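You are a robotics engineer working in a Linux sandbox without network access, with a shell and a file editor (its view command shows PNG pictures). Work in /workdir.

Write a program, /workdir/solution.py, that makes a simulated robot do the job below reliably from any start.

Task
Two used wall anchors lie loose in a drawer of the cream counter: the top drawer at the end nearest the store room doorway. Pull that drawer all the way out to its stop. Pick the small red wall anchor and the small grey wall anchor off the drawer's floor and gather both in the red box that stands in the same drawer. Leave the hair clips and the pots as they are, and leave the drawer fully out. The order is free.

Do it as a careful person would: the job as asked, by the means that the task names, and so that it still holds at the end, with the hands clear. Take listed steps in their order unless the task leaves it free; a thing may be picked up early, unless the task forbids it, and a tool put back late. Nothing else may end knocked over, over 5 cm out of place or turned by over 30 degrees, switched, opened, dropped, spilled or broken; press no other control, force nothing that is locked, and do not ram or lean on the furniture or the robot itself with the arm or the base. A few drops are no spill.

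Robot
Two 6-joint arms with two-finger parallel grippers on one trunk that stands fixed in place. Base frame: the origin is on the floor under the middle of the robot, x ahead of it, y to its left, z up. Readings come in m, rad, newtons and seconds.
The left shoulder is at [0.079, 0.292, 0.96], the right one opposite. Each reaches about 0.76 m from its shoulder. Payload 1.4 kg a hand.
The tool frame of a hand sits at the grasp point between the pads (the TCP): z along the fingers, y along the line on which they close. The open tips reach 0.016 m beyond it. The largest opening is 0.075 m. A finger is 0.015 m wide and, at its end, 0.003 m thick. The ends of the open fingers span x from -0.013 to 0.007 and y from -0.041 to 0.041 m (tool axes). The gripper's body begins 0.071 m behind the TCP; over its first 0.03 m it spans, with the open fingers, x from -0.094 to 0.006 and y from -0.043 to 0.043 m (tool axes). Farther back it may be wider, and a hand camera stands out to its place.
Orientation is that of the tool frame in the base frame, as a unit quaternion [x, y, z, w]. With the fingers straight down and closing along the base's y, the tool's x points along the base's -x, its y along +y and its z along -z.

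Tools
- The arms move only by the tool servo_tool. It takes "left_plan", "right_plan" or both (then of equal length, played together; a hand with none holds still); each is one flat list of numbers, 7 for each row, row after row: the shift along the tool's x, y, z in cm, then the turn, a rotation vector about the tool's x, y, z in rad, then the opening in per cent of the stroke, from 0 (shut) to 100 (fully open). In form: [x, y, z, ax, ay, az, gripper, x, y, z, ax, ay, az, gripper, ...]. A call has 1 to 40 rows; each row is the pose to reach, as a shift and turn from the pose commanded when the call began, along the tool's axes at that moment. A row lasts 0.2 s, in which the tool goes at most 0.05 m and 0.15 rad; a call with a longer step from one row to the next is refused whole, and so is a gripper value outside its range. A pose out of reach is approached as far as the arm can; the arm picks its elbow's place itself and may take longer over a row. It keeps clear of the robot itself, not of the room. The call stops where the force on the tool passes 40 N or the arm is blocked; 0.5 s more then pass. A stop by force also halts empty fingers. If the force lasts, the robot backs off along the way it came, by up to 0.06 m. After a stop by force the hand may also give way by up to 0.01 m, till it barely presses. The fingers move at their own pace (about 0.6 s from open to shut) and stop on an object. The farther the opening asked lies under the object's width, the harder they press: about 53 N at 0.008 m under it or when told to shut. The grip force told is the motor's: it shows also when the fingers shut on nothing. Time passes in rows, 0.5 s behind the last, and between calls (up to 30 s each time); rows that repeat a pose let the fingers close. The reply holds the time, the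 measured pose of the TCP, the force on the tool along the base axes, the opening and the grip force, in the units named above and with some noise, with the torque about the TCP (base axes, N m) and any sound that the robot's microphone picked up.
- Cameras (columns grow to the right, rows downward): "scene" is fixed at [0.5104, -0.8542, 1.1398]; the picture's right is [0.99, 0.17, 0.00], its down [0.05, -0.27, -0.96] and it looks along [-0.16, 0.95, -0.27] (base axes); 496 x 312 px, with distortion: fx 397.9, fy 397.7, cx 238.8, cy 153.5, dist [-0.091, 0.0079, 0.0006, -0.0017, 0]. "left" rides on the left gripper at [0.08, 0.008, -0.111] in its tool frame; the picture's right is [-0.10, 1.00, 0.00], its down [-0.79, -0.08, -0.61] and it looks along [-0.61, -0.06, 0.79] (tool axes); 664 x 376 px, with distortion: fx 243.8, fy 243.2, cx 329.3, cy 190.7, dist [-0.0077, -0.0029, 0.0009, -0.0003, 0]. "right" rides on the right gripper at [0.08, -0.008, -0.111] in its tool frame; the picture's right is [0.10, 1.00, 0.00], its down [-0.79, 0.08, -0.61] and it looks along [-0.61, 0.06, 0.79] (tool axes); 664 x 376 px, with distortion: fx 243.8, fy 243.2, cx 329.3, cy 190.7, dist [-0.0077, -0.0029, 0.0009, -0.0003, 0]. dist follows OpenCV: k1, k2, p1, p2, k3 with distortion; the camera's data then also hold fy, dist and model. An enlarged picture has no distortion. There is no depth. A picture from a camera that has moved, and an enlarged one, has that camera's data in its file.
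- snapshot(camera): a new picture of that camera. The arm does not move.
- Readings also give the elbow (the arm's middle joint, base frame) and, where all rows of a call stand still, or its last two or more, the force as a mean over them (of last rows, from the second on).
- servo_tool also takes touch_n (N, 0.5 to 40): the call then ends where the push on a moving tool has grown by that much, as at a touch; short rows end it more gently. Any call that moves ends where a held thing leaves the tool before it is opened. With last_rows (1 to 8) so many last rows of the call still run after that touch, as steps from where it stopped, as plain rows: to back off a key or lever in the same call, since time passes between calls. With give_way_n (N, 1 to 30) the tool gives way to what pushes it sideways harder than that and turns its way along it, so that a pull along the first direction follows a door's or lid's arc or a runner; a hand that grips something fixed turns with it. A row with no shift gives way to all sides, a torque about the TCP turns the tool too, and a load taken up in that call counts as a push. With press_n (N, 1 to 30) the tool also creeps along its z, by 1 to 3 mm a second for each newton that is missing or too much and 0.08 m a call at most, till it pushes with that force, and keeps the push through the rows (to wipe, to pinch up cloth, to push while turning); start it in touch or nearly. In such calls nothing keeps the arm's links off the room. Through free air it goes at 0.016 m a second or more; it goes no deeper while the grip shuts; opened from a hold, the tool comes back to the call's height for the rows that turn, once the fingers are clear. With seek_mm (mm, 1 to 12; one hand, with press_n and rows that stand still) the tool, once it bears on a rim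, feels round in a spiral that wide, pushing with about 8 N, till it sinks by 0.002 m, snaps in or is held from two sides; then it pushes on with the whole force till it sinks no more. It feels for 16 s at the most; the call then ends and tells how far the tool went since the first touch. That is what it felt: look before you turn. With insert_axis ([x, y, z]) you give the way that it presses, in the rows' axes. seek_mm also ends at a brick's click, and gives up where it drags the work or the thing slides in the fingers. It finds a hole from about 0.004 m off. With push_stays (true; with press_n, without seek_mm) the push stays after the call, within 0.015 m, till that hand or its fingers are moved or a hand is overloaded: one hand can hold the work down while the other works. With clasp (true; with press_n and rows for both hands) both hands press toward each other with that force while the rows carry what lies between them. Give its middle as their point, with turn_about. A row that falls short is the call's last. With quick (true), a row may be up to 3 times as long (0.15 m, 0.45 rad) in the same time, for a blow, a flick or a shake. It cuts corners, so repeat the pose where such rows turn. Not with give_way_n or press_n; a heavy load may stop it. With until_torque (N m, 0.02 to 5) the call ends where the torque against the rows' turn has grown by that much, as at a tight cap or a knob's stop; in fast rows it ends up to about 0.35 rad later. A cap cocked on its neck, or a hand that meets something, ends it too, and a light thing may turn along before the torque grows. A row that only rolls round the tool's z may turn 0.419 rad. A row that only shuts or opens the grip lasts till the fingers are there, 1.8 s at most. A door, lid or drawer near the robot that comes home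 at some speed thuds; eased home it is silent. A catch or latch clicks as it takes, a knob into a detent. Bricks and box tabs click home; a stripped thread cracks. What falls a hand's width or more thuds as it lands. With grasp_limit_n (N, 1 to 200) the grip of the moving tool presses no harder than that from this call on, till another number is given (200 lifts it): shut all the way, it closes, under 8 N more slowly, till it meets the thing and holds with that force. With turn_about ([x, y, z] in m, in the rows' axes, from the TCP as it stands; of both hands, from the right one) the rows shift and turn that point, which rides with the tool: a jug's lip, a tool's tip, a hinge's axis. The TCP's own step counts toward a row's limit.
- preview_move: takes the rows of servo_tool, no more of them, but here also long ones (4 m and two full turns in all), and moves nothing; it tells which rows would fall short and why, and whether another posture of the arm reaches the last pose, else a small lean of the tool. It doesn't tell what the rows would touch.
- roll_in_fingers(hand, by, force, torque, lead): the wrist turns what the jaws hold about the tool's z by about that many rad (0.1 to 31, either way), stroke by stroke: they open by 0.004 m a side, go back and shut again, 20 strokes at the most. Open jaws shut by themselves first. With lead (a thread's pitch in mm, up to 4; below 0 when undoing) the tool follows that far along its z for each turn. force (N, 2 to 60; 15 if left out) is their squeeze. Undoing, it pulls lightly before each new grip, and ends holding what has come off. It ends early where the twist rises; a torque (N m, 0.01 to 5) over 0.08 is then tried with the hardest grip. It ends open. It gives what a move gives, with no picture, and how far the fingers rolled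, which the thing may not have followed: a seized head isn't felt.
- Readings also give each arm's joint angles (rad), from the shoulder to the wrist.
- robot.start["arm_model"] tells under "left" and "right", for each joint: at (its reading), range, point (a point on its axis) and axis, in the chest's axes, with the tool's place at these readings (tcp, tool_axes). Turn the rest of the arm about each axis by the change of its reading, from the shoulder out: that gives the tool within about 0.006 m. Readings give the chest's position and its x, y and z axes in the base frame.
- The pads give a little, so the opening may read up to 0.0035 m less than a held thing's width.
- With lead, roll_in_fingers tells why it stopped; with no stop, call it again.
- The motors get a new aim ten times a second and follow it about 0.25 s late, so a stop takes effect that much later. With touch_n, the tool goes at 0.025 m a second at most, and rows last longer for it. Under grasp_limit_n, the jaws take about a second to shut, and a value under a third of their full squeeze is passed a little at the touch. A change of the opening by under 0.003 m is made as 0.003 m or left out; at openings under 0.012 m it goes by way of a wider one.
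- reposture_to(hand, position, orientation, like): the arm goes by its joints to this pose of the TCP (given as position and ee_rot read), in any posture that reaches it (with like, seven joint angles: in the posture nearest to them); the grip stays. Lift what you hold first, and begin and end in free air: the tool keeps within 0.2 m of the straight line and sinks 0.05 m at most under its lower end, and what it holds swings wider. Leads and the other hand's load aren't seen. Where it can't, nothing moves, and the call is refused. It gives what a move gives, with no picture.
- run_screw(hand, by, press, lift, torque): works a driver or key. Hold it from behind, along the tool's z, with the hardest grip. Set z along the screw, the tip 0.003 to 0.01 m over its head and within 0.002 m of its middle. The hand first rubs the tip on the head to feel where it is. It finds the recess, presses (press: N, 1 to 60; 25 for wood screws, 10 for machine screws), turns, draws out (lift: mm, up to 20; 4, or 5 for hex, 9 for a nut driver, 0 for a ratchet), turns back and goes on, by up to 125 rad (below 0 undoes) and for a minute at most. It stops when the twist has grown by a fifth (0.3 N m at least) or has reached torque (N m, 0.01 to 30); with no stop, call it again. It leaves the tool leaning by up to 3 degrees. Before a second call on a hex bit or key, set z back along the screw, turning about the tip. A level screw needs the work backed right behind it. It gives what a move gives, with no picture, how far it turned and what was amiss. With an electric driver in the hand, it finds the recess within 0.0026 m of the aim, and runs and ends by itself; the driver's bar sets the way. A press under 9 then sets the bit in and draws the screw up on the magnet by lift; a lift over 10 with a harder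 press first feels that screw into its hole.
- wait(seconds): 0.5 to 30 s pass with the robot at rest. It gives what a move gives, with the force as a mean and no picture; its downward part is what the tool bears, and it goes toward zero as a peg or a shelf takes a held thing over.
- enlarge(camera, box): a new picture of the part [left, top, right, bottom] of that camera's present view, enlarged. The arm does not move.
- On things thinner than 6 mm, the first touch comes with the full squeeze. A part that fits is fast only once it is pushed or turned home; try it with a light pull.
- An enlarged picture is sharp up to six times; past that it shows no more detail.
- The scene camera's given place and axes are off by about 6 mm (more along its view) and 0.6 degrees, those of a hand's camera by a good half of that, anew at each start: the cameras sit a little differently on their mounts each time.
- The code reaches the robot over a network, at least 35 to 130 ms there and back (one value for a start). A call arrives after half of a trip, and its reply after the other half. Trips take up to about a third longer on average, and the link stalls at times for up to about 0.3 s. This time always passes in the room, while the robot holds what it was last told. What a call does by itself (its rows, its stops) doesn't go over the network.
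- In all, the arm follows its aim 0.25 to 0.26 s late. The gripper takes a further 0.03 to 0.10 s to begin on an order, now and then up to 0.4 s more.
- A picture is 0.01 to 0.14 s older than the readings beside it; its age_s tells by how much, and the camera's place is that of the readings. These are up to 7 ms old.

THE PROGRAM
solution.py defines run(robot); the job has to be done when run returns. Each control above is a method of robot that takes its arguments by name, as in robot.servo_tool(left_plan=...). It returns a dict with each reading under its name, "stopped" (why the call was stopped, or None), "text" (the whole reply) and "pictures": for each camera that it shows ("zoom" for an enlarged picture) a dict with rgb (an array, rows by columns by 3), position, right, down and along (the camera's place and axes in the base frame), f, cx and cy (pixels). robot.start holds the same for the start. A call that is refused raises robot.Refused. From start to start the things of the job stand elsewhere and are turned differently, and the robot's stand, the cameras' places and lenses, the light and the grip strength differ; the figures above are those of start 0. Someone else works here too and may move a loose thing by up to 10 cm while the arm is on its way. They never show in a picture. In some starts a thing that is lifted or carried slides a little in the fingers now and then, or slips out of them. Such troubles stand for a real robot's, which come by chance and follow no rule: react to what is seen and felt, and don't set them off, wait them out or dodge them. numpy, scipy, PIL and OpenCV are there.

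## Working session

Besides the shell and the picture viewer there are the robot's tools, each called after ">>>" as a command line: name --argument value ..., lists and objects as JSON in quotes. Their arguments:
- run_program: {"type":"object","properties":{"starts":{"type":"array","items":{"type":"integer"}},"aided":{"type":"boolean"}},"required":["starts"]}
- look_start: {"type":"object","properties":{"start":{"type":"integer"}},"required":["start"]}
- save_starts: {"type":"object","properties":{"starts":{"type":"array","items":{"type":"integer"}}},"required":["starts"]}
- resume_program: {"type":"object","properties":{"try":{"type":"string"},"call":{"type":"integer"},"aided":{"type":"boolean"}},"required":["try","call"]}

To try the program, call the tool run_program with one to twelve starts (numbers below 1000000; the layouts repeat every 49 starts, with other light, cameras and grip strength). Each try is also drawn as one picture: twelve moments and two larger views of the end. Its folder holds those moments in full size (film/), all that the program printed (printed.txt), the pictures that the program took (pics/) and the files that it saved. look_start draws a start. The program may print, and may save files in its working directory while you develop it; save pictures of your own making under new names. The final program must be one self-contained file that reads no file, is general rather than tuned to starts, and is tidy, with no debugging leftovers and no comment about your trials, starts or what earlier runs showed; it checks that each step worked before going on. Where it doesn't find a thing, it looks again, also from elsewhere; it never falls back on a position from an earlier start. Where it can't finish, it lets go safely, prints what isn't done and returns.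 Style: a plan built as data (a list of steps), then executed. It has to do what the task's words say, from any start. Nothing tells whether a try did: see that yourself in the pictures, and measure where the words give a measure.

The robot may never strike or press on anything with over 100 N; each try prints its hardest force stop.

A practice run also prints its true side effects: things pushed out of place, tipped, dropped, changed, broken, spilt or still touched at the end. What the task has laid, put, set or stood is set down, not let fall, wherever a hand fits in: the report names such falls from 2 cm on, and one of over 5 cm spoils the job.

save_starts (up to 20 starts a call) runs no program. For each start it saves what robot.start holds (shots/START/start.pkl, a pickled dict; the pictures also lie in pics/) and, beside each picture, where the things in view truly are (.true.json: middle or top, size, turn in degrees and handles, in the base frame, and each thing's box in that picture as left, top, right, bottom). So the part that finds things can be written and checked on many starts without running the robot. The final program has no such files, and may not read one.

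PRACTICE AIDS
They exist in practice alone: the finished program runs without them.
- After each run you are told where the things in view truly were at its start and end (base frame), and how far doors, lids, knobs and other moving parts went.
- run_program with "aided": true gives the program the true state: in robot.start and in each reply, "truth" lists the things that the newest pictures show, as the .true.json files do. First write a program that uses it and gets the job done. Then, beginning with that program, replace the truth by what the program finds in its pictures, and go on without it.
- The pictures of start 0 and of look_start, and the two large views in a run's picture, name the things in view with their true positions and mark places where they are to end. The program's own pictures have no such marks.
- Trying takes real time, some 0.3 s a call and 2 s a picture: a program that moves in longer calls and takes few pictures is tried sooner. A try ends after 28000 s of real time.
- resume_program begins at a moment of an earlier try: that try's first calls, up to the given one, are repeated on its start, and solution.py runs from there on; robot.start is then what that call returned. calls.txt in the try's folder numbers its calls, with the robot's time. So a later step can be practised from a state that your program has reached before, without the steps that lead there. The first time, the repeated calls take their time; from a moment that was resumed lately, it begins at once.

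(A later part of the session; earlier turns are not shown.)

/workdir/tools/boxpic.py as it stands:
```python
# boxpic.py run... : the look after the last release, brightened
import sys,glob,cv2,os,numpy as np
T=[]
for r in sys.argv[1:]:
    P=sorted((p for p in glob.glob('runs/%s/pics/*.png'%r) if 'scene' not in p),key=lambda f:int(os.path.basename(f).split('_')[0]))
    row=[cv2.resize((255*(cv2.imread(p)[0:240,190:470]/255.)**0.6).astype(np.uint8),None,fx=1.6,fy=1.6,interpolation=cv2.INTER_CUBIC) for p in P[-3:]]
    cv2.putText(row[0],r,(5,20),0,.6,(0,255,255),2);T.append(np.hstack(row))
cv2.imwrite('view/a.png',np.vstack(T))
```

>>> run_program --starts '[7061,7062,7063,7064,7065,7066,7067,7068,7069,7070,7071,7072]'

```text
start 7061: the program ran to its end; ended at 239 s after 76 calls; force stops 0; side effects: none; picture: runs/037_start7061/film.png
truly, at the start (base frame, m): grooming counter far right top drawer middle [0.759, 0.05, 0.729], slid to 0.0 (shut 0.0, open 0.39); hair brush middle [0.66, 0.262, 0.895], turned -88.0 degrees; electric toothbrush middle [0.74, -0.05, 0.988], turned -90.0 degrees
truly, at the end (base frame, m): grooming counter far right top drawer middle [0.37, 0.05, 0.729], slid to 0.3894 (shut 0.0, open 0.39); wall anchor middle [0.362, 0.047, 0.703], turned 63.0 degrees; spent battery box middle [0.36, 0.037, 0.719], turned 63.0 degrees; wall anchor middle [0.341, 0.016, 0.703], turned 158.0 degrees; hair clip middle [0.326, 0.138, 0.699], turned -87.0 degrees
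truly, parts that move: grooming counter far right top drawer slides from 0 (shut) to 390 (open) mm: 0 at the start, 0 to 390 on the way, 389.4 at the end; grooming counter far right second drawer slides from 0 (shut) to 390 (open) mm: 0 at the start, 0 to 0 on the way, 0 at the end

start 7062: the program ran to its end; ended at 224 s after 73 calls; force stops 0; side effects: none; picture: runs/037_start7062/film.png
truly, at the start (base frame, m): grooming counter far right top drawer middle [0.809, 0.05, 0.729], slid to 0.0 (shut 0.0, open 0.39); hair brush middle [0.71, 0.262, 0.895], turned -88.0 degrees
truly, at the end (base frame, m): grooming counter far right top drawer middle [0.42, 0.05, 0.729], slid to 0.3895 (shut 0.0, open 0.39); wall anchor middle [0.335, -0.063, 0.703], turned 110.0 degrees; spent battery box middle [0.332, -0.063, 0.719], turned -58.0 degrees; wall anchor middle [0.324, -0.073, 0.703], turned -67.0 degrees
truly, parts that move: grooming counter far right top drawer slides from 0 (shut) to 390 (open) mm: 0 at the start, 0 to 390 on the way, 389.5 at the end; grooming counter far right second drawer slides from 0 (shut) to 390 (open) mm: 0 at the start, 0 to 0 on the way, 0 at the end; pink toothbrush button slides from 0 (shut) to 3 (open) mm: -0 at the start, -0 to -0 on the way, -0 at the end

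start 7063: the program ran to its end; ended at 286 s after 91 calls; force stops 0; side effects: none; picture: runs/037_start7063/film.png
truly, at the start (base frame, m): grooming counter far right top drawer middle [0.809, 0.05, 0.729], slid to 0.0 (shut 0.0, open 0.39); hair brush middle [0.71, 0.262, 0.895], turned -88.0 degrees
truly, at the end (base frame, m): grooming counter far right top drawer middle [0.419, 0.05, 0.729], slid to 0.39 (shut 0.0, open 0.39); wall anchor middle [0.324, -0.066, 0.703], turned 83.0 degrees; spent battery box middle [0.328, -0.078, 0.719], turned 105.0 degrees; wall anchor middle [0.343, -0.089, 0.703], turned -97.0 degrees
truly, parts that move: grooming counter far right top drawer slides from 0 (shut) to 390 (open) mm: 0 at the start, 0 to 390 on the way, 390 at the end; grooming counter far right second drawer slides from 0 (shut) to 390 (open) mm: 0 at the start, 0 to 0 on the way, 0 at the end; pink toothbrush button slides from 0 (shut) to 3 (open) mm: -0 at the start, -0 to -0 on the way, -0 at the end

start 7064: the program ran to its end; ended at 231 s after 75 calls; force stops 0; side effects: none; picture: runs/037_start7064/film.png
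truly, at the start (base frame, m): grooming counter far right top drawer middle [0.859, 0.05, 0.729], slid to 0.0 (shut 0.0, open 0.39)
truly, at the end (base frame, m): grooming counter far right top drawer middle [0.469, 0.05, 0.729], slid to 0.3898 (shut 0.0, open 0.39); wall anchor middle [0.356, -0.093, 0.703], turned -87.0 degrees; spent battery box middle [0.364, -0.107, 0.719], turned -86.0 degrees; wall anchor middle [0.365, -0.118, 0.703], turned -95.0 degrees
truly, parts that move: grooming counter far right top drawer slides from 0 (shut) to 390 (open) mm: 0 at the start, 0 to 390 on the way, 389.8 at the end; grooming counter far right second drawer slides from 0 (shut) to 390 (open) mm: 0 at the start, 0 to 0 on the way, 0 at the end; pink toothbrush button slides from 0 (shut) to 3 (open) mm: -0 at the start, -0 to -0 on the way, -0 at the end

start 7065: the program ran to its end; ended at 250 s after 80 calls; force stops 0; side effects: none; picture: runs/037_start7065/film.png
truly, at the start (base frame, m): grooming counter far right top drawer middle [0.809, 0.05, 0.729], slid to 0.0 (shut 0.0, open 0.39); electric toothbrush middle [0.79, -0.05, 0.988], turned -90.0 degrees
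truly, at the end (base frame, m): grooming counter far right top drawer middle [0.42, 0.05, 0.729], slid to 0.3897 (shut 0.0, open 0.39); wall anchor middle [0.348, -0.093, 0.703], turned -141.0 degrees; spent battery box middle [0.337, -0.098, 0.719], turned 42.0 degrees; hair clip middle [0.295, 0.154, 0.699], turned -90.0 degrees; hair clip middle [0.326, 0.155, 0.699], turned -91.0 degrees
truly, parts that move: grooming counter far right top drawer slides from 0 (shut) to 390 (open) mm: 0 at the start, 0 to 390 on the way, 389.7 at the end; grooming counter far right second drawer slides from 0 (shut) to 390 (open) mm: 0 at the start, 0 to 0 on the way, 0 at the end; pink toothbrush button slides from 0 (shut) to 3 (open) mm: -0 at the start, -0 to -0 on the way, -0 at the end

start 7066: the program ran to its end; ended at 259 s after 81 calls; force stops 0; side effects: none; picture: runs/037_start7066/film.png
truly, at the start (base frame, m): grooming counter far right top drawer middle [0.809, 0.05, 0.729], slid to 0.0 (shut 0.0, open 0.39); hair brush middle [0.71, 0.262, 0.895], turned -88.0 degrees; electric toothbrush middle [0.79, -0.05, 0.988], turned -90.0 degrees
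truly, at the end (base frame, m): grooming counter far right top drawer middle [0.42, 0.05, 0.729], slid to 0.3896 (shut 0.0, open 0.39); wall anchor middle [0.338, -0.084, 0.703], turned -115.0 degrees; spent battery box middle [0.331, -0.096, 0.719], turned -134.0 degrees; wall anchor middle [0.304, -0.101, 0.703], turned -83.0 degrees
truly, parts that move: grooming counter far right top drawer slides from 0 (shut) to 390 (open) mm: 0 at the start, 0 to 390 on the way, 389.6 at the end; blue toothbrush button slides from 0 (shut) to 3 (open) mm: -0 at the start, -0 to -0 on the way, -0 at the end; grooming counter far right second drawer slides from 0 (shut) to 390 (open) mm: 0 at the start, 0 to 0 on the way, 0 at the end; pink toothbrush button slides from 0 (shut) to 3 (open) mm: -0 at the start, -0 to -0 on the way, -0 at the end

start 7067: the program ran to its end; ended at 226 s after 76 calls; force stops 0; side effects: none; picture: runs/037_start7067/film.png
truly, at the start (base frame, m): grooming counter far right top drawer middle [0.809, 0.05, 0.729], slid to 0.0 (shut 0.0, open 0.39); hair brush middle [0.71, 0.262, 0.895], turned -88.0 degrees
truly, at the end (base frame, m): grooming counter far right top drawer middle [0.42, 0.05, 0.729], slid to 0.3891 (shut 0.0, open 0.39); wall anchor middle [0.335, -0.039, 0.703], turned 77.0 degrees; spent battery box middle [0.329, -0.036, 0.719], turned -19.0 degrees; wall anchor middle [0.342, -0.054, 0.703], turned 77.0 degrees
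truly, parts that move: grooming counter far right top drawer slides from 0 (shut) to 390 (open) mm: 0 at the start, 0 to 390 on the way, 389.1 at the end; pink toothbrush button slides from 0 (shut) to 3 (open) mm: -0 at the start, -0 to -0 on the way, -0 at the end; grooming counter far right second drawer slides from 0 (shut) to 390 (open) mm: 0 at the start, 0 to 0 on the way, 0 at the end; blue toothbrush button slides from 0 (shut) to 3 (open) mm: -0 at the start, -0 to -0 on the way, -0 at the end

start 7068: the program ran to its end; ended at 236 s after 78 calls; force stops 0; side effects: none; picture: runs/037_start7068/film.png
truly, at the start (base frame, m): grooming counter far right top drawer middle [0.859, 0.1, 0.729], slid to 0.0 (shut 0.0, open 0.39); hair brush middle [0.76, 0.312, 0.895], turned -88.0 degrees
truly, at the end (base frame, m): grooming counter far right top drawer middle [0.469, 0.1, 0.729], slid to 0.39 (shut 0.0, open 0.39); wall anchor middle [0.405, 0.021, 0.703], turned 90.0 degrees; spent battery box middle [0.413, 0.007, 0.719], turned 88.0 degrees; wall anchor middle [0.416, 0.019, 0.703], turned 90.0 degrees
truly, parts that move: grooming counter far right top drawer slides from 0 (shut) to 390 (open) mm: 0 at the start, 0 to 390 on the way, 390 at the end; grooming counter far right second drawer slides from 0 (shut) to 390 (open) mm: 0 at the start, 0 to 0 on the way, 0 at the end; pink toothbrush button slides from 0 (shut) to 3 (open) mm: -0 at the start, -0 to -0 on the way, -0 at the end

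start 7069: the program ran to its end; ended at 322 s after 98 calls; force stops 0; side effects: none; picture: runs/037_start7069/film.png
truly, at the start (base frame, m): grooming counter far right top drawer middle [0.809, 0.05, 0.729], slid to 0.0 (shut 0.0, open 0.39); hair brush middle [0.71, 0.262, 0.895], turned -88.0 degrees; electric toothbrush middle [0.79, -0.05, 0.988], turned -90.0 degrees
truly, at the end (base frame, m): grooming counter far right top drawer middle [0.419, 0.05, 0.729], slid to 0.3898 (shut 0.0, open 0.39); wall anchor middle [0.44, -0.08, 0.703], turned 12.0 degrees; spent battery box middle [0.445, -0.096, 0.719], turned 104.0 degrees; wall anchor middle [0.443, -0.107, 0.703], turned 12.0 degrees
truly, parts that move: grooming counter far right top drawer slides from 0 (shut) to 390 (open) mm: 0 at the start, 0 to 390 on the way, 389.8 at the end; grooming counter far right second drawer slides from 0 (shut) to 390 (open) mm: 0 at the start, 0 to 0 on the way, 0 at the end; pink toothbrush button slides from 0 (shut) to 3 (open) mm: -0 at the start, -0 to -0 on the way, -0 at the end; blue toothbrush button slides from 0 (shut) to 3 (open) mm: -0 at the start, -0 to -0 on the way, -0 at the end

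start 7070: the program ran to its end; ended at 274 s after 88 calls; force stops 0; side effects: none; picture: runs/037_start7070/film.png
truly, at the start (base frame, m): grooming counter far right top drawer middle [0.859, 0.05, 0.729], slid to 0.0 (shut 0.0, open 0.39)
truly, at the end (base frame, m): grooming counter far right top drawer middle [0.469, 0.05, 0.729], slid to 0.3899 (shut 0.0, open 0.39); wall anchor middle [0.371, -0.064, 0.703], turned -120.0 degrees; spent battery box middle [0.383, -0.057, 0.719], turned -91.0 degrees; wall anchor middle [0.393, -0.07, 0.703], turned 91.0 degrees
truly, parts that move: grooming counter far right top drawer slides from 0 (shut) to 390 (open) mm: 0 at the start, 0 to 390 on the way, 389.9 at the end; grooming counter far right second drawer slides from 0 (shut) to 390 (open) mm: 0 at the start, 0 to 0 on the way, 0 at the end; pink toothbrush button slides from 0 (shut) to 3 (open) mm: -0 at the start, -0 to -0 on the way, -0 at the end

start 7071: the program ran to its end; ended at 225 s after 73 calls; force stops 0; side effects: none; picture: runs/037_start7071/film.png
truly, at the start (base frame, m): grooming counter far right top drawer middle [0.859, 0.0, 0.729], slid to 0.0 (shut 0.0, open 0.39)
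truly, at the end (base frame, m): grooming counter far right top drawer middle [0.47, 0.0, 0.729], slid to 0.3897 (shut 0.0, open 0.39); wall anchor middle [0.406, -0.13, 0.703], turned -68.0 degrees; spent battery box middle [0.391, -0.126, 0.719], turned -160.0 degrees; wall anchor middle [0.38, -0.144, 0.703], turned -92.0 degrees
truly, parts that move: grooming counter far right top drawer slides from 0 (shut) to 390 (open) mm: 0 at the start, 0 to 390 on the way, 389.7 at the end; grooming counter far right second drawer slides from 0 (shut) to 390 (open) mm: 0 at the start, 0 to 0 on the way, 0 at the end; pink toothbrush button slides from 0 (shut) to 3 (open) mm: -0 at the start, -0 to -0 on the way, -0 at the end; blue toothbrush button slides from 0 (shut) to 3 (open) mm: -0 at the start, -0 to -0 on the way, -0 at the end

start 7072: the program ran to its end; ended at 279 s after 90 calls; force stops 0; side effects: none; picture: runs/037_start7072/film.png
truly, at the start (base frame, m): grooming counter far right top drawer middle [0.859, 0.05, 0.729], slid to 0.0 (shut 0.0, open 0.39)
truly, at the end (base frame, m): grooming counter far right top drawer middle [0.469, 0.05, 0.729], slid to 0.39 (shut 0.0, open 0.39); wall anchor middle [0.433, -0.023, 0.703], turned -86.0 degrees; spent battery box middle [0.444, -0.028, 0.719], turned -3.0 degrees; wall anchor middle [0.413, -0.037, 0.703], turned -93.0 degrees
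truly, parts that move: grooming counter far right top drawer slides from 0 (shut) to 390 (open) mm: 0 at the start, 0 to 390 on the way, 390 at the end; grooming counter far right second drawer slides from 0 (shut) to 390 (open) mm: 0 at the start, 0 to 0 on the way, 0 at the end; pink toothbrush button slides from 0 (shut) to 3 (open) mm: -0 at the start, -0 to -0 on the way, -0 at the end
```

```bash
cd /workdir && python tools/boxpic.py 037_start7065
```

```text
(no output)
```

View /workdir/view/a.png

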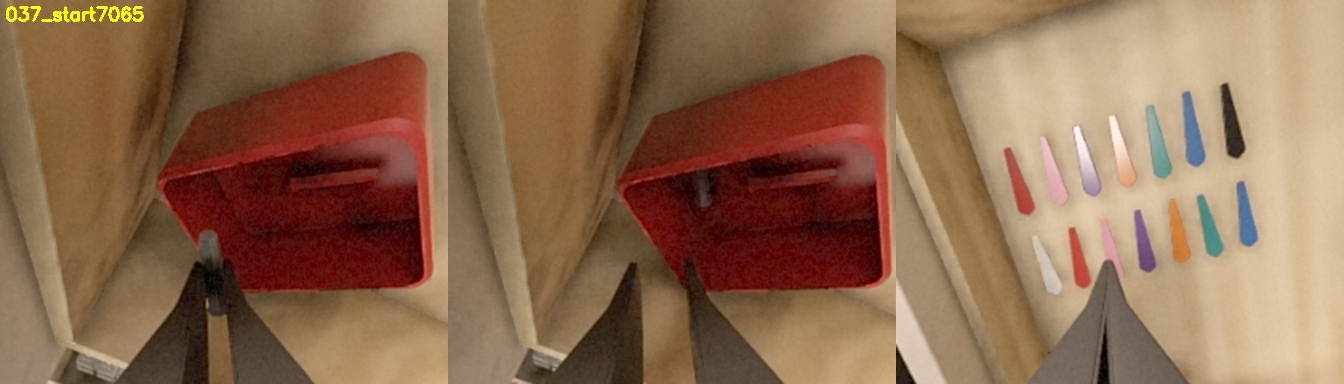

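>>> run_program --starts '[7073,7074,7075,7076,7077,7078,7079,7080,7081,7082,7083,7084]'

```text
start 7073: the program ran to its end; ended at 313 s after 86 calls; force stops 0; side effects: none; picture: runs/038_start7073/film.png
truly, at the start (base frame, m): grooming counter far right top drawer middle [0.809, 0.05, 0.729], slid to 0.0 (shut 0.0, open 0.39); hair brush middle [0.71, 0.262, 0.895], turned -88.0 degrees
truly, at the end (base frame, m): grooming counter far right top drawer middle [0.42, 0.05, 0.729], slid to 0.3896 (shut 0.0, open 0.39); wall anchor middle [0.366, -0.089, 0.703], turned -93.0 degrees; spent battery box middle [0.353, -0.095, 0.719], turned -179.0 degrees; wall anchor middle [0.382, -0.097, 0.703], turned -94.0 degrees
truly, parts that move: grooming counter far right top drawer slides from 0 (shut) to 390 (open) mm: 0 at the start, 0 to 390 on the way, 389.6 at the end; grooming counter far right second drawer slides from 0 (shut) to 390 (open) mm: 0 at the start, 0 to 0 on the way, 0 at the end; pink toothbrush button slides from 0 (shut) to 3 (open) mm: -0 at the start, -0 to -0 on the way, -0 at the end

start 7074: the program ran to its end; ended at 249 s after 80 calls; force stops 0; side effects: none; picture: runs/038_start7074/film.png
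truly, at the start (base frame, m): grooming counter far right top drawer middle [0.809, 0.0, 0.729], slid to 0.0 (shut 0.0, open 0.39); hair brush middle [0.71, 0.212, 0.895], turned -88.0 degrees; electric toothbrush middle [0.79, -0.1, 0.988], turned -90.0 degrees
truly, at the end (base frame, m): grooming counter far right top drawer middle [0.42, 0.0, 0.729], slid to 0.3897 (shut 0.0, open 0.39); wall anchor middle [0.426, -0.153, 0.703], turned 162.0 degrees; spent battery box middle [0.436, -0.149, 0.719], turned -15.0 degrees; wall anchor middle [0.414, -0.167, 0.703], turned -17.0 degrees
truly, parts that move: grooming counter far right top drawer slides from 0 (shut) to 390 (open) mm: 0 at the start, 0 to 390 on the way, 389.7 at the end; grooming counter far right second drawer slides from 0 (shut) to 390 (open) mm: 0 at the start, 0 to 0 on the way, 0 at the end; pink toothbrush button slides from 0 (shut) to 3 (open) mm: -0 at the start, -0 to -0 on the way, -0 at the end

start 7075: the program ran to its end; ended at 231 s after 72 calls; force stops 0; side effects: none; picture: runs/038_start7075/film.png
truly, at the start (base frame, m): grooming counter far right top drawer middle [0.809, 0.1, 0.729], slid to 0.0 (shut 0.0, open 0.39); hair brush middle [0.71, 0.312, 0.895], turned -88.0 degrees
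truly, at the end (base frame, m): grooming counter far right top drawer middle [0.42, 0.1, 0.729], slid to 0.3894 (shut 0.0, open 0.39); wall anchor middle [0.354, 0.003, 0.703], turned 112.0 degrees; spent battery box middle [0.341, 0.0, 0.719], turned -157.0 degrees; wall anchor middle [0.324, -0.003, 0.703], turned -71.0 degrees; hair clip middle [0.344, 0.263, 0.699], turned -90.0 degrees; hair clip middle [0.374, 0.265, 0.699], turned -91.0 degrees
truly, parts that move: grooming counter far right top drawer slides from 0 (shut) to 390 (open) mm: 0 at the start, 0 to 390 on the way, 389.4 at the end; grooming counter far right second drawer slides from 0 (shut) to 390 (open) mm: 0 at the start, 0 to 0 on the way, 0 at the end; pink toothbrush button slides from 0 (shut) to 3 (open) mm: -0 at the start, -0 to -0 on the way, -0 at the end

start 7076: the program ran to its end; ended at 19 s after 5 calls; force stops 0; side effects: countera was not taken as far as it goes; picture: runs/038_start7076/film.png
truly, at the start (base frame, m): grooming counter far right top drawer middle [0.678, -0.042, 0.729], slid to 0.0 (shut 0.0, open 0.39); pink toothbrush button middle [0.584, -0.089, 0.975], slid to -0.0 (shut 0.0, open 0.003); electric toothbrush middle [0.594, -0.099, 0.988], turned -135.0 degrees; hair brush middle [0.758, 0.179, 0.895], turned -133.0 degrees
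truly, at the end (base frame, m): grooming counter far right top drawer middle [0.678, -0.042, 0.729], slid to 0.0 (shut 0.0, open 0.39)
truly, parts that move: grooming counter far right top drawer slides from 0 (shut) to 390 (open) mm: 0 at the start, 0 to 0 on the way, 0 at the end; pink toothbrush button slides from 0 (shut) to 3 (open) mm: -0 at the start, -0 to -0 on the way, -0 at the end
Not done: pull the drawer out by its handle (no clear way for the right hand)
Not done: bring the drawer to its stop (an earlier step failed)
Not done: put the red anchor in the box (an earlier step failed)
Not done: put the grey anchor in the box (an earlier step failed)
Not done: take the hands away (no clear way for the right hand)

start 7077: the program ran to its end; ended at 256 s after 77 calls; force stops 0; side effects: none; picture: runs/038_start7077/film.png
truly, at the start (base frame, m): grooming counter far right top drawer middle [0.809, 0.05, 0.729], slid to 0.0 (shut 0.0, open 0.39); hair brush middle [0.71, 0.262, 0.895], turned -88.0 degrees
truly, at the end (base frame, m): grooming counter far right top drawer middle [0.42, 0.05, 0.729], slid to 0.3891 (shut 0.0, open 0.39); wall anchor middle [0.357, -0.011, 0.703], turned 96.0 degrees; spent battery box middle [0.366, -0.02, 0.719], turned -84.0 degrees; wall anchor middle [0.38, -0.032, 0.703], turned -84.0 degrees
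truly, parts that move: grooming counter far right top drawer slides from 0 (shut) to 390 (open) mm: 0 at the start, 0 to 390 on the way, 389.1 at the end; grooming counter far right second drawer slides from 0 (shut) to 390 (open) mm: 0 at the start, 0 to 0 on the way, 0 at the end; pink toothbrush button slides from 0 (shut) to 3 (open) mm: -0 at the start, -0 to -0 on the way, -0 at the end

start 7078: the program ran to its end; ended at 268 s after 85 calls; force stops 0; side effects: none; picture: runs/038_start7078/film.png
truly, at the start (base frame, m): grooming counter far right top drawer middle [0.809, 0.0, 0.729], slid to 0.0 (shut 0.0, open 0.39); hair brush middle [0.71, 0.212, 0.895], turned -88.0 degrees; electric toothbrush middle [0.79, -0.1, 0.988], turned -90.0 degrees
truly, at the end (base frame, m): grooming counter far right top drawer middle [0.419, 0.0, 0.729], slid to 0.3897 (shut 0.0, open 0.39); wall anchor middle [0.38, -0.052, 0.703], turned 49.0 degrees; spent battery box middle [0.378, -0.068, 0.719], turned -133.0 degrees; wall anchor middle [0.377, -0.086, 0.703], turned 45.0 degrees
truly, parts that move: grooming counter far right top drawer slides from 0 (shut) to 390 (open) mm: 0 at the start, 0 to 390 on the way, 389.7 at the end; grooming counter far right second drawer slides from 0 (shut) to 390 (open) mm: 0 at the start, 0 to 0 on the way, 0 at the end; pink toothbrush button slides from 0 (shut) to 3 (open) mm: -0 at the start, -0 to -0 on the way, -0 at the end; blue toothbrush button slides from 0 (shut) to 3 (open) mm: -0 at the start, -0 to -0 on the way, -0 at the end

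start 7079: the program ran to its end; ended at 253 s after 78 calls; force stops 0; side effects: none; picture: runs/038_start7079/film.png
truly, at the start (base frame, m): grooming counter far right top drawer middle [0.759, 0.1, 0.729], slid to 0.0 (shut 0.0, open 0.39); hair brush middle [0.66, 0.313, 0.895], turned -88.0 degrees; electric toothbrush middle [0.74, 0.0, 0.988], turned -90.0 degrees
truly, at the end (base frame, m): grooming counter far right top drawer middle [0.37, 0.1, 0.729], slid to 0.3888 (shut 0.0, open 0.39); spent battery box middle [0.283, -0.047, 0.719], turned 151.0 degrees; hair clip middle [0.309, 0.264, 0.699], turned -90.0 degrees; hair clip middle [0.339, 0.266, 0.699], turned -91.0 degrees; hair clip middle [0.369, 0.266, 0.699], turned -91.0 degrees
truly, parts that move: grooming counter far right top drawer slides from 0 (shut) to 390 (open) mm: 0 at the start, 0 to 390 on the way, 388.8 at the end; grooming counter far right second drawer slides from 0 (shut) to 390 (open) mm: 0 at the start, 0 to 0 on the way, 0 at the end; pink toothbrush button slides from 0 (shut) to 3 (open) mm: -0 at the start, -0 to -0 on the way, -0 at the end

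start 7080: the program ran to its end; ended at 296 s after 88 calls; force stops 0; side effects: none; picture: runs/038_start7080/film.png
truly, at the start (base frame, m): grooming counter far right top drawer middle [0.809, 0.05, 0.729], slid to 0.0 (shut 0.0, open 0.39); hair brush middle [0.71, 0.262, 0.895], turned -88.0 degrees
truly, at the end (base frame, m): grooming counter far right top drawer middle [0.42, 0.05, 0.729], slid to 0.3891 (shut 0.0, open 0.39); wall anchor middle [0.435, 0.047, 0.703], turned -108.0 degrees; spent battery box middle [0.441, 0.038, 0.719], turned -113.0 degrees
truly, parts that move: grooming counter far right top drawer slides from 0 (shut) to 390 (open) mm: 0 at the start, 0 to 390 on the way, 389.1 at the end; pink toothbrush button slides from 0 (shut) to 3 (open) mm: -0 at the start, -0 to -0 on the way, -0 at the end; grooming counter far right second drawer slides from 0 (shut) to 390 (open) mm: 0 at the start, 0 to 0 on the way, 0 at the end; blue toothbrush button slides from 0 (shut) to 3 (open) mm: -0 at the start, -0 to -0 on the way, -0 at the end

start 7081: the program ran to its end; ended at 224 s after 74 calls; force stops 0; side effects: none; picture: runs/038_start7081/film.png
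truly, at the start (base frame, m): grooming counter far right top drawer middle [0.759, 0.0, 0.729], slid to 0.0 (shut 0.0, open 0.39); hair brush middle [0.66, 0.212, 0.895], turned -88.0 degrees; electric toothbrush middle [0.74, -0.1, 0.988], turned -90.0 degrees
truly, at the end (base frame, m): grooming counter far right top drawer middle [0.37, 0.0, 0.729], slid to 0.3896 (shut 0.0, open 0.39); wall anchor middle [0.332, -0.082, 0.703], turned 134.0 degrees; spent battery box middle [0.341, -0.089, 0.719], turned -44.0 degrees; wall anchor middle [0.355, -0.118, 0.703], turned -135.0 degrees; hair clip middle [0.3, 0.163, 0.699], turned -90.0 degrees; hair clip middle [0.331, 0.165, 0.699], turned -91.0 degrees; hair clip middle [0.36, 0.165, 0.699], turned -91.0 degrees
truly, parts that move: grooming counter far right top drawer slides from 0 (shut) to 390 (open) mm: 0 at the start, 0 to 390 on the way, 389.6 at the end; grooming counter far right second drawer slides from 0 (shut) to 390 (open) mm: 0 at the start, 0 to 0 on the way, 0 at the end

start 7082: the program ran to its end; ended at 233 s after 74 calls; force stops 0; side effects: none; picture: runs/038_start7082/film.png
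truly, at the start (base frame, m): grooming counter far right top drawer middle [0.859, 0.1, 0.729], slid to 0.0 (shut 0.0, open 0.39)
truly, at the end (base frame, m): grooming counter far right top drawer middle [0.47, 0.1, 0.729], slid to 0.3896 (shut 0.0, open 0.39); wall anchor middle [0.381, -0.05, 0.703], turned -101.0 degrees; spent battery box middle [0.37, -0.055, 0.719], turned 78.0 degrees; wall anchor middle [0.359, -0.047, 0.703], turned -104.0 degrees; hair clip middle [0.345, 0.208, 0.699], turned -90.0 degrees; hair clip middle [0.376, 0.209, 0.699], turned -91.0 degrees; hair clip middle [0.405, 0.209, 0.699], turned -91.0 degrees; hair clip middle [0.435, 0.209, 0.699], turned -90.0 degrees
truly, parts that move: grooming counter far right top drawer slides from 0 (shut) to 390 (open) mm: 0 at the start, 0 to 390 on the way, 389.6 at the end; blue toothbrush button slides from 0 (shut) to 3 (open) mm: -0 at the start, -0 to -0 on the way, -0 at the end; grooming counter far right second drawer slides from 0 (shut) to 390 (open) mm: 0 at the start, 0 to 0 on the way, 0 at the end; pink toothbrush button slides from 0 (shut) to 3 (open) mm: -0 at the start, -0 to -0 on the way, -0 at the end

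start 7083: the program ran to its end; ended at 252 s after 78 calls; force stops 0; side effects: none; picture: runs/038_start7083/film.png
truly, at the start (base frame, m): grooming counter far right top drawer middle [0.809, 0.0, 0.729], slid to 0.0 (shut 0.0, open 0.39); hair brush middle [0.71, 0.212, 0.895], turned -88.0 degrees
truly, at the end (base frame, m): grooming counter far right top drawer middle [0.419, 0.0, 0.729], slid to 0.3899 (shut 0.0, open 0.39); wall anchor middle [0.336, -0.077, 0.703], turned 107.0 degrees; spent battery box middle [0.342, -0.089, 0.719], turned 120.0 degrees; wall anchor middle [0.358, -0.123, 0.703], turned 47.0 degrees
truly, parts that move: grooming counter far right top drawer slides from 0 (shut) to 390 (open) mm: 0 at the start, 0 to 390 on the way, 389.9 at the end; grooming counter far right second drawer slides from 0 (shut) to 390 (open) mm: 0 at the start, 0 to 0 on the way, 0 at the end; pink toothbrush button slides from 0 (shut) to 3 (open) mm: -0 at the start, -0 to -0 on the way, -0 at the end

start 7084: the program ran to its end; ended at 301 s after 93 calls; force stops 0; side effects: none; picture: runs/038_start7084/film.png
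truly, at the start (base frame, m): grooming counter far right top drawer middle [0.859, 0.1, 0.729], slid to 0.0 (shut 0.0, open 0.39); hair brush middle [0.76, 0.312, 0.895], turned -88.0 degrees
truly, at the end (base frame, m): grooming counter far right top drawer middle [0.469, 0.1, 0.729], slid to 0.3899 (shut 0.0, open 0.39); wall anchor middle [0.381, -0.059, 0.703], turned 61.0 degrees; spent battery box middle [0.406, -0.056, 0.719], turned 162.0 degrees; wall anchor middle [0.419, -0.057, 0.703], turned 77.0 degrees; hair clip middle [0.345, 0.174, 0.699], turned -90.0 degrees; hair clip middle [0.376, 0.176, 0.699], turned -91.0 degrees
truly, parts that move: grooming counter far right top drawer slides from 0 (shut) to 390 (open) mm: 0 at the start, 0 to 390 on the way, 389.9 at the end; grooming counter far right second drawer slides from 0 (shut) to 390 (open) mm: 0 at the start, 0 to 0 on the way, 0 at the end; pink toothbrush button slides from 0 (shut) to 3 (open) mm: -0 at the start, -0 to -0 on the way, -0 at the end
```

```bash
cd /workdir && md5sum solution.py final_v3.py && ls runs | tail -30 && cat tools/boxpic.py
```

```text
22eb8cfd5367de43240f523a83bd3ce3  solution.py
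22eb8cfd5367de43240f523a83bd3ce3  final_v3.py
035_start7055
035_start7056
035_start7057
035_start7058
035_start7059
036_start7060
037_start7061
037_start7062
037_start7063
037_start7064
037_start7065
037_start7066
037_start7067
037_start7068
037_start7069
037_start7070
037_start7071
037_start7072
038_start7073
038_start7074
038_start7075
038_start7076
038_start7077
038_start7078
038_start7079
038_start7080
038_start7081
038_start7082
038_start7083
038_start7084
# boxpic.py run... : the look after the last release, brightened
import sys,glob,cv2,os,numpy as np
T=[]
for r in sys.argv[1:]:
    P=sorted((p for p in glob.glob('runs/%s/pics/*.png'%r) if 'scene' not in p),key=lambda f:int(os.path.basename(f).split('_')[0]))
    row=[cv2.resize((255*(cv2.imread(p)[0:240,190:470]/255.)**0.6).astype(np.uint8),None,fx=1.6,fy=1.6,interpolation=cv2.INTER_CUBIC) for p in P[-3:]]
    cv2.putText(row[0],r,(5,20),0,.6,(0,255,255),2);T.append(np.hstack(row))
cv2.imwrite('view/a.png',np.vstack(T))
```

```bash
cd /workdir && python tools/boxpic.py 038_start7079 038_start7080 && cat runs/038_start7079/printed.txt runs/038_start7080/printed.txt runs/038_start7076/printed.txt
```

```text
Not done: pull the drawer out by its handle (no clear way for the right hand)
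Not done: bring the drawer to its stop (an earlier step failed)
Not done: put the red anchor in the box (an earlier step failed)
Not done: put the grey anchor in the box (an earlier step failed)
Not done: take the hands away (no clear way for the right hand)
```

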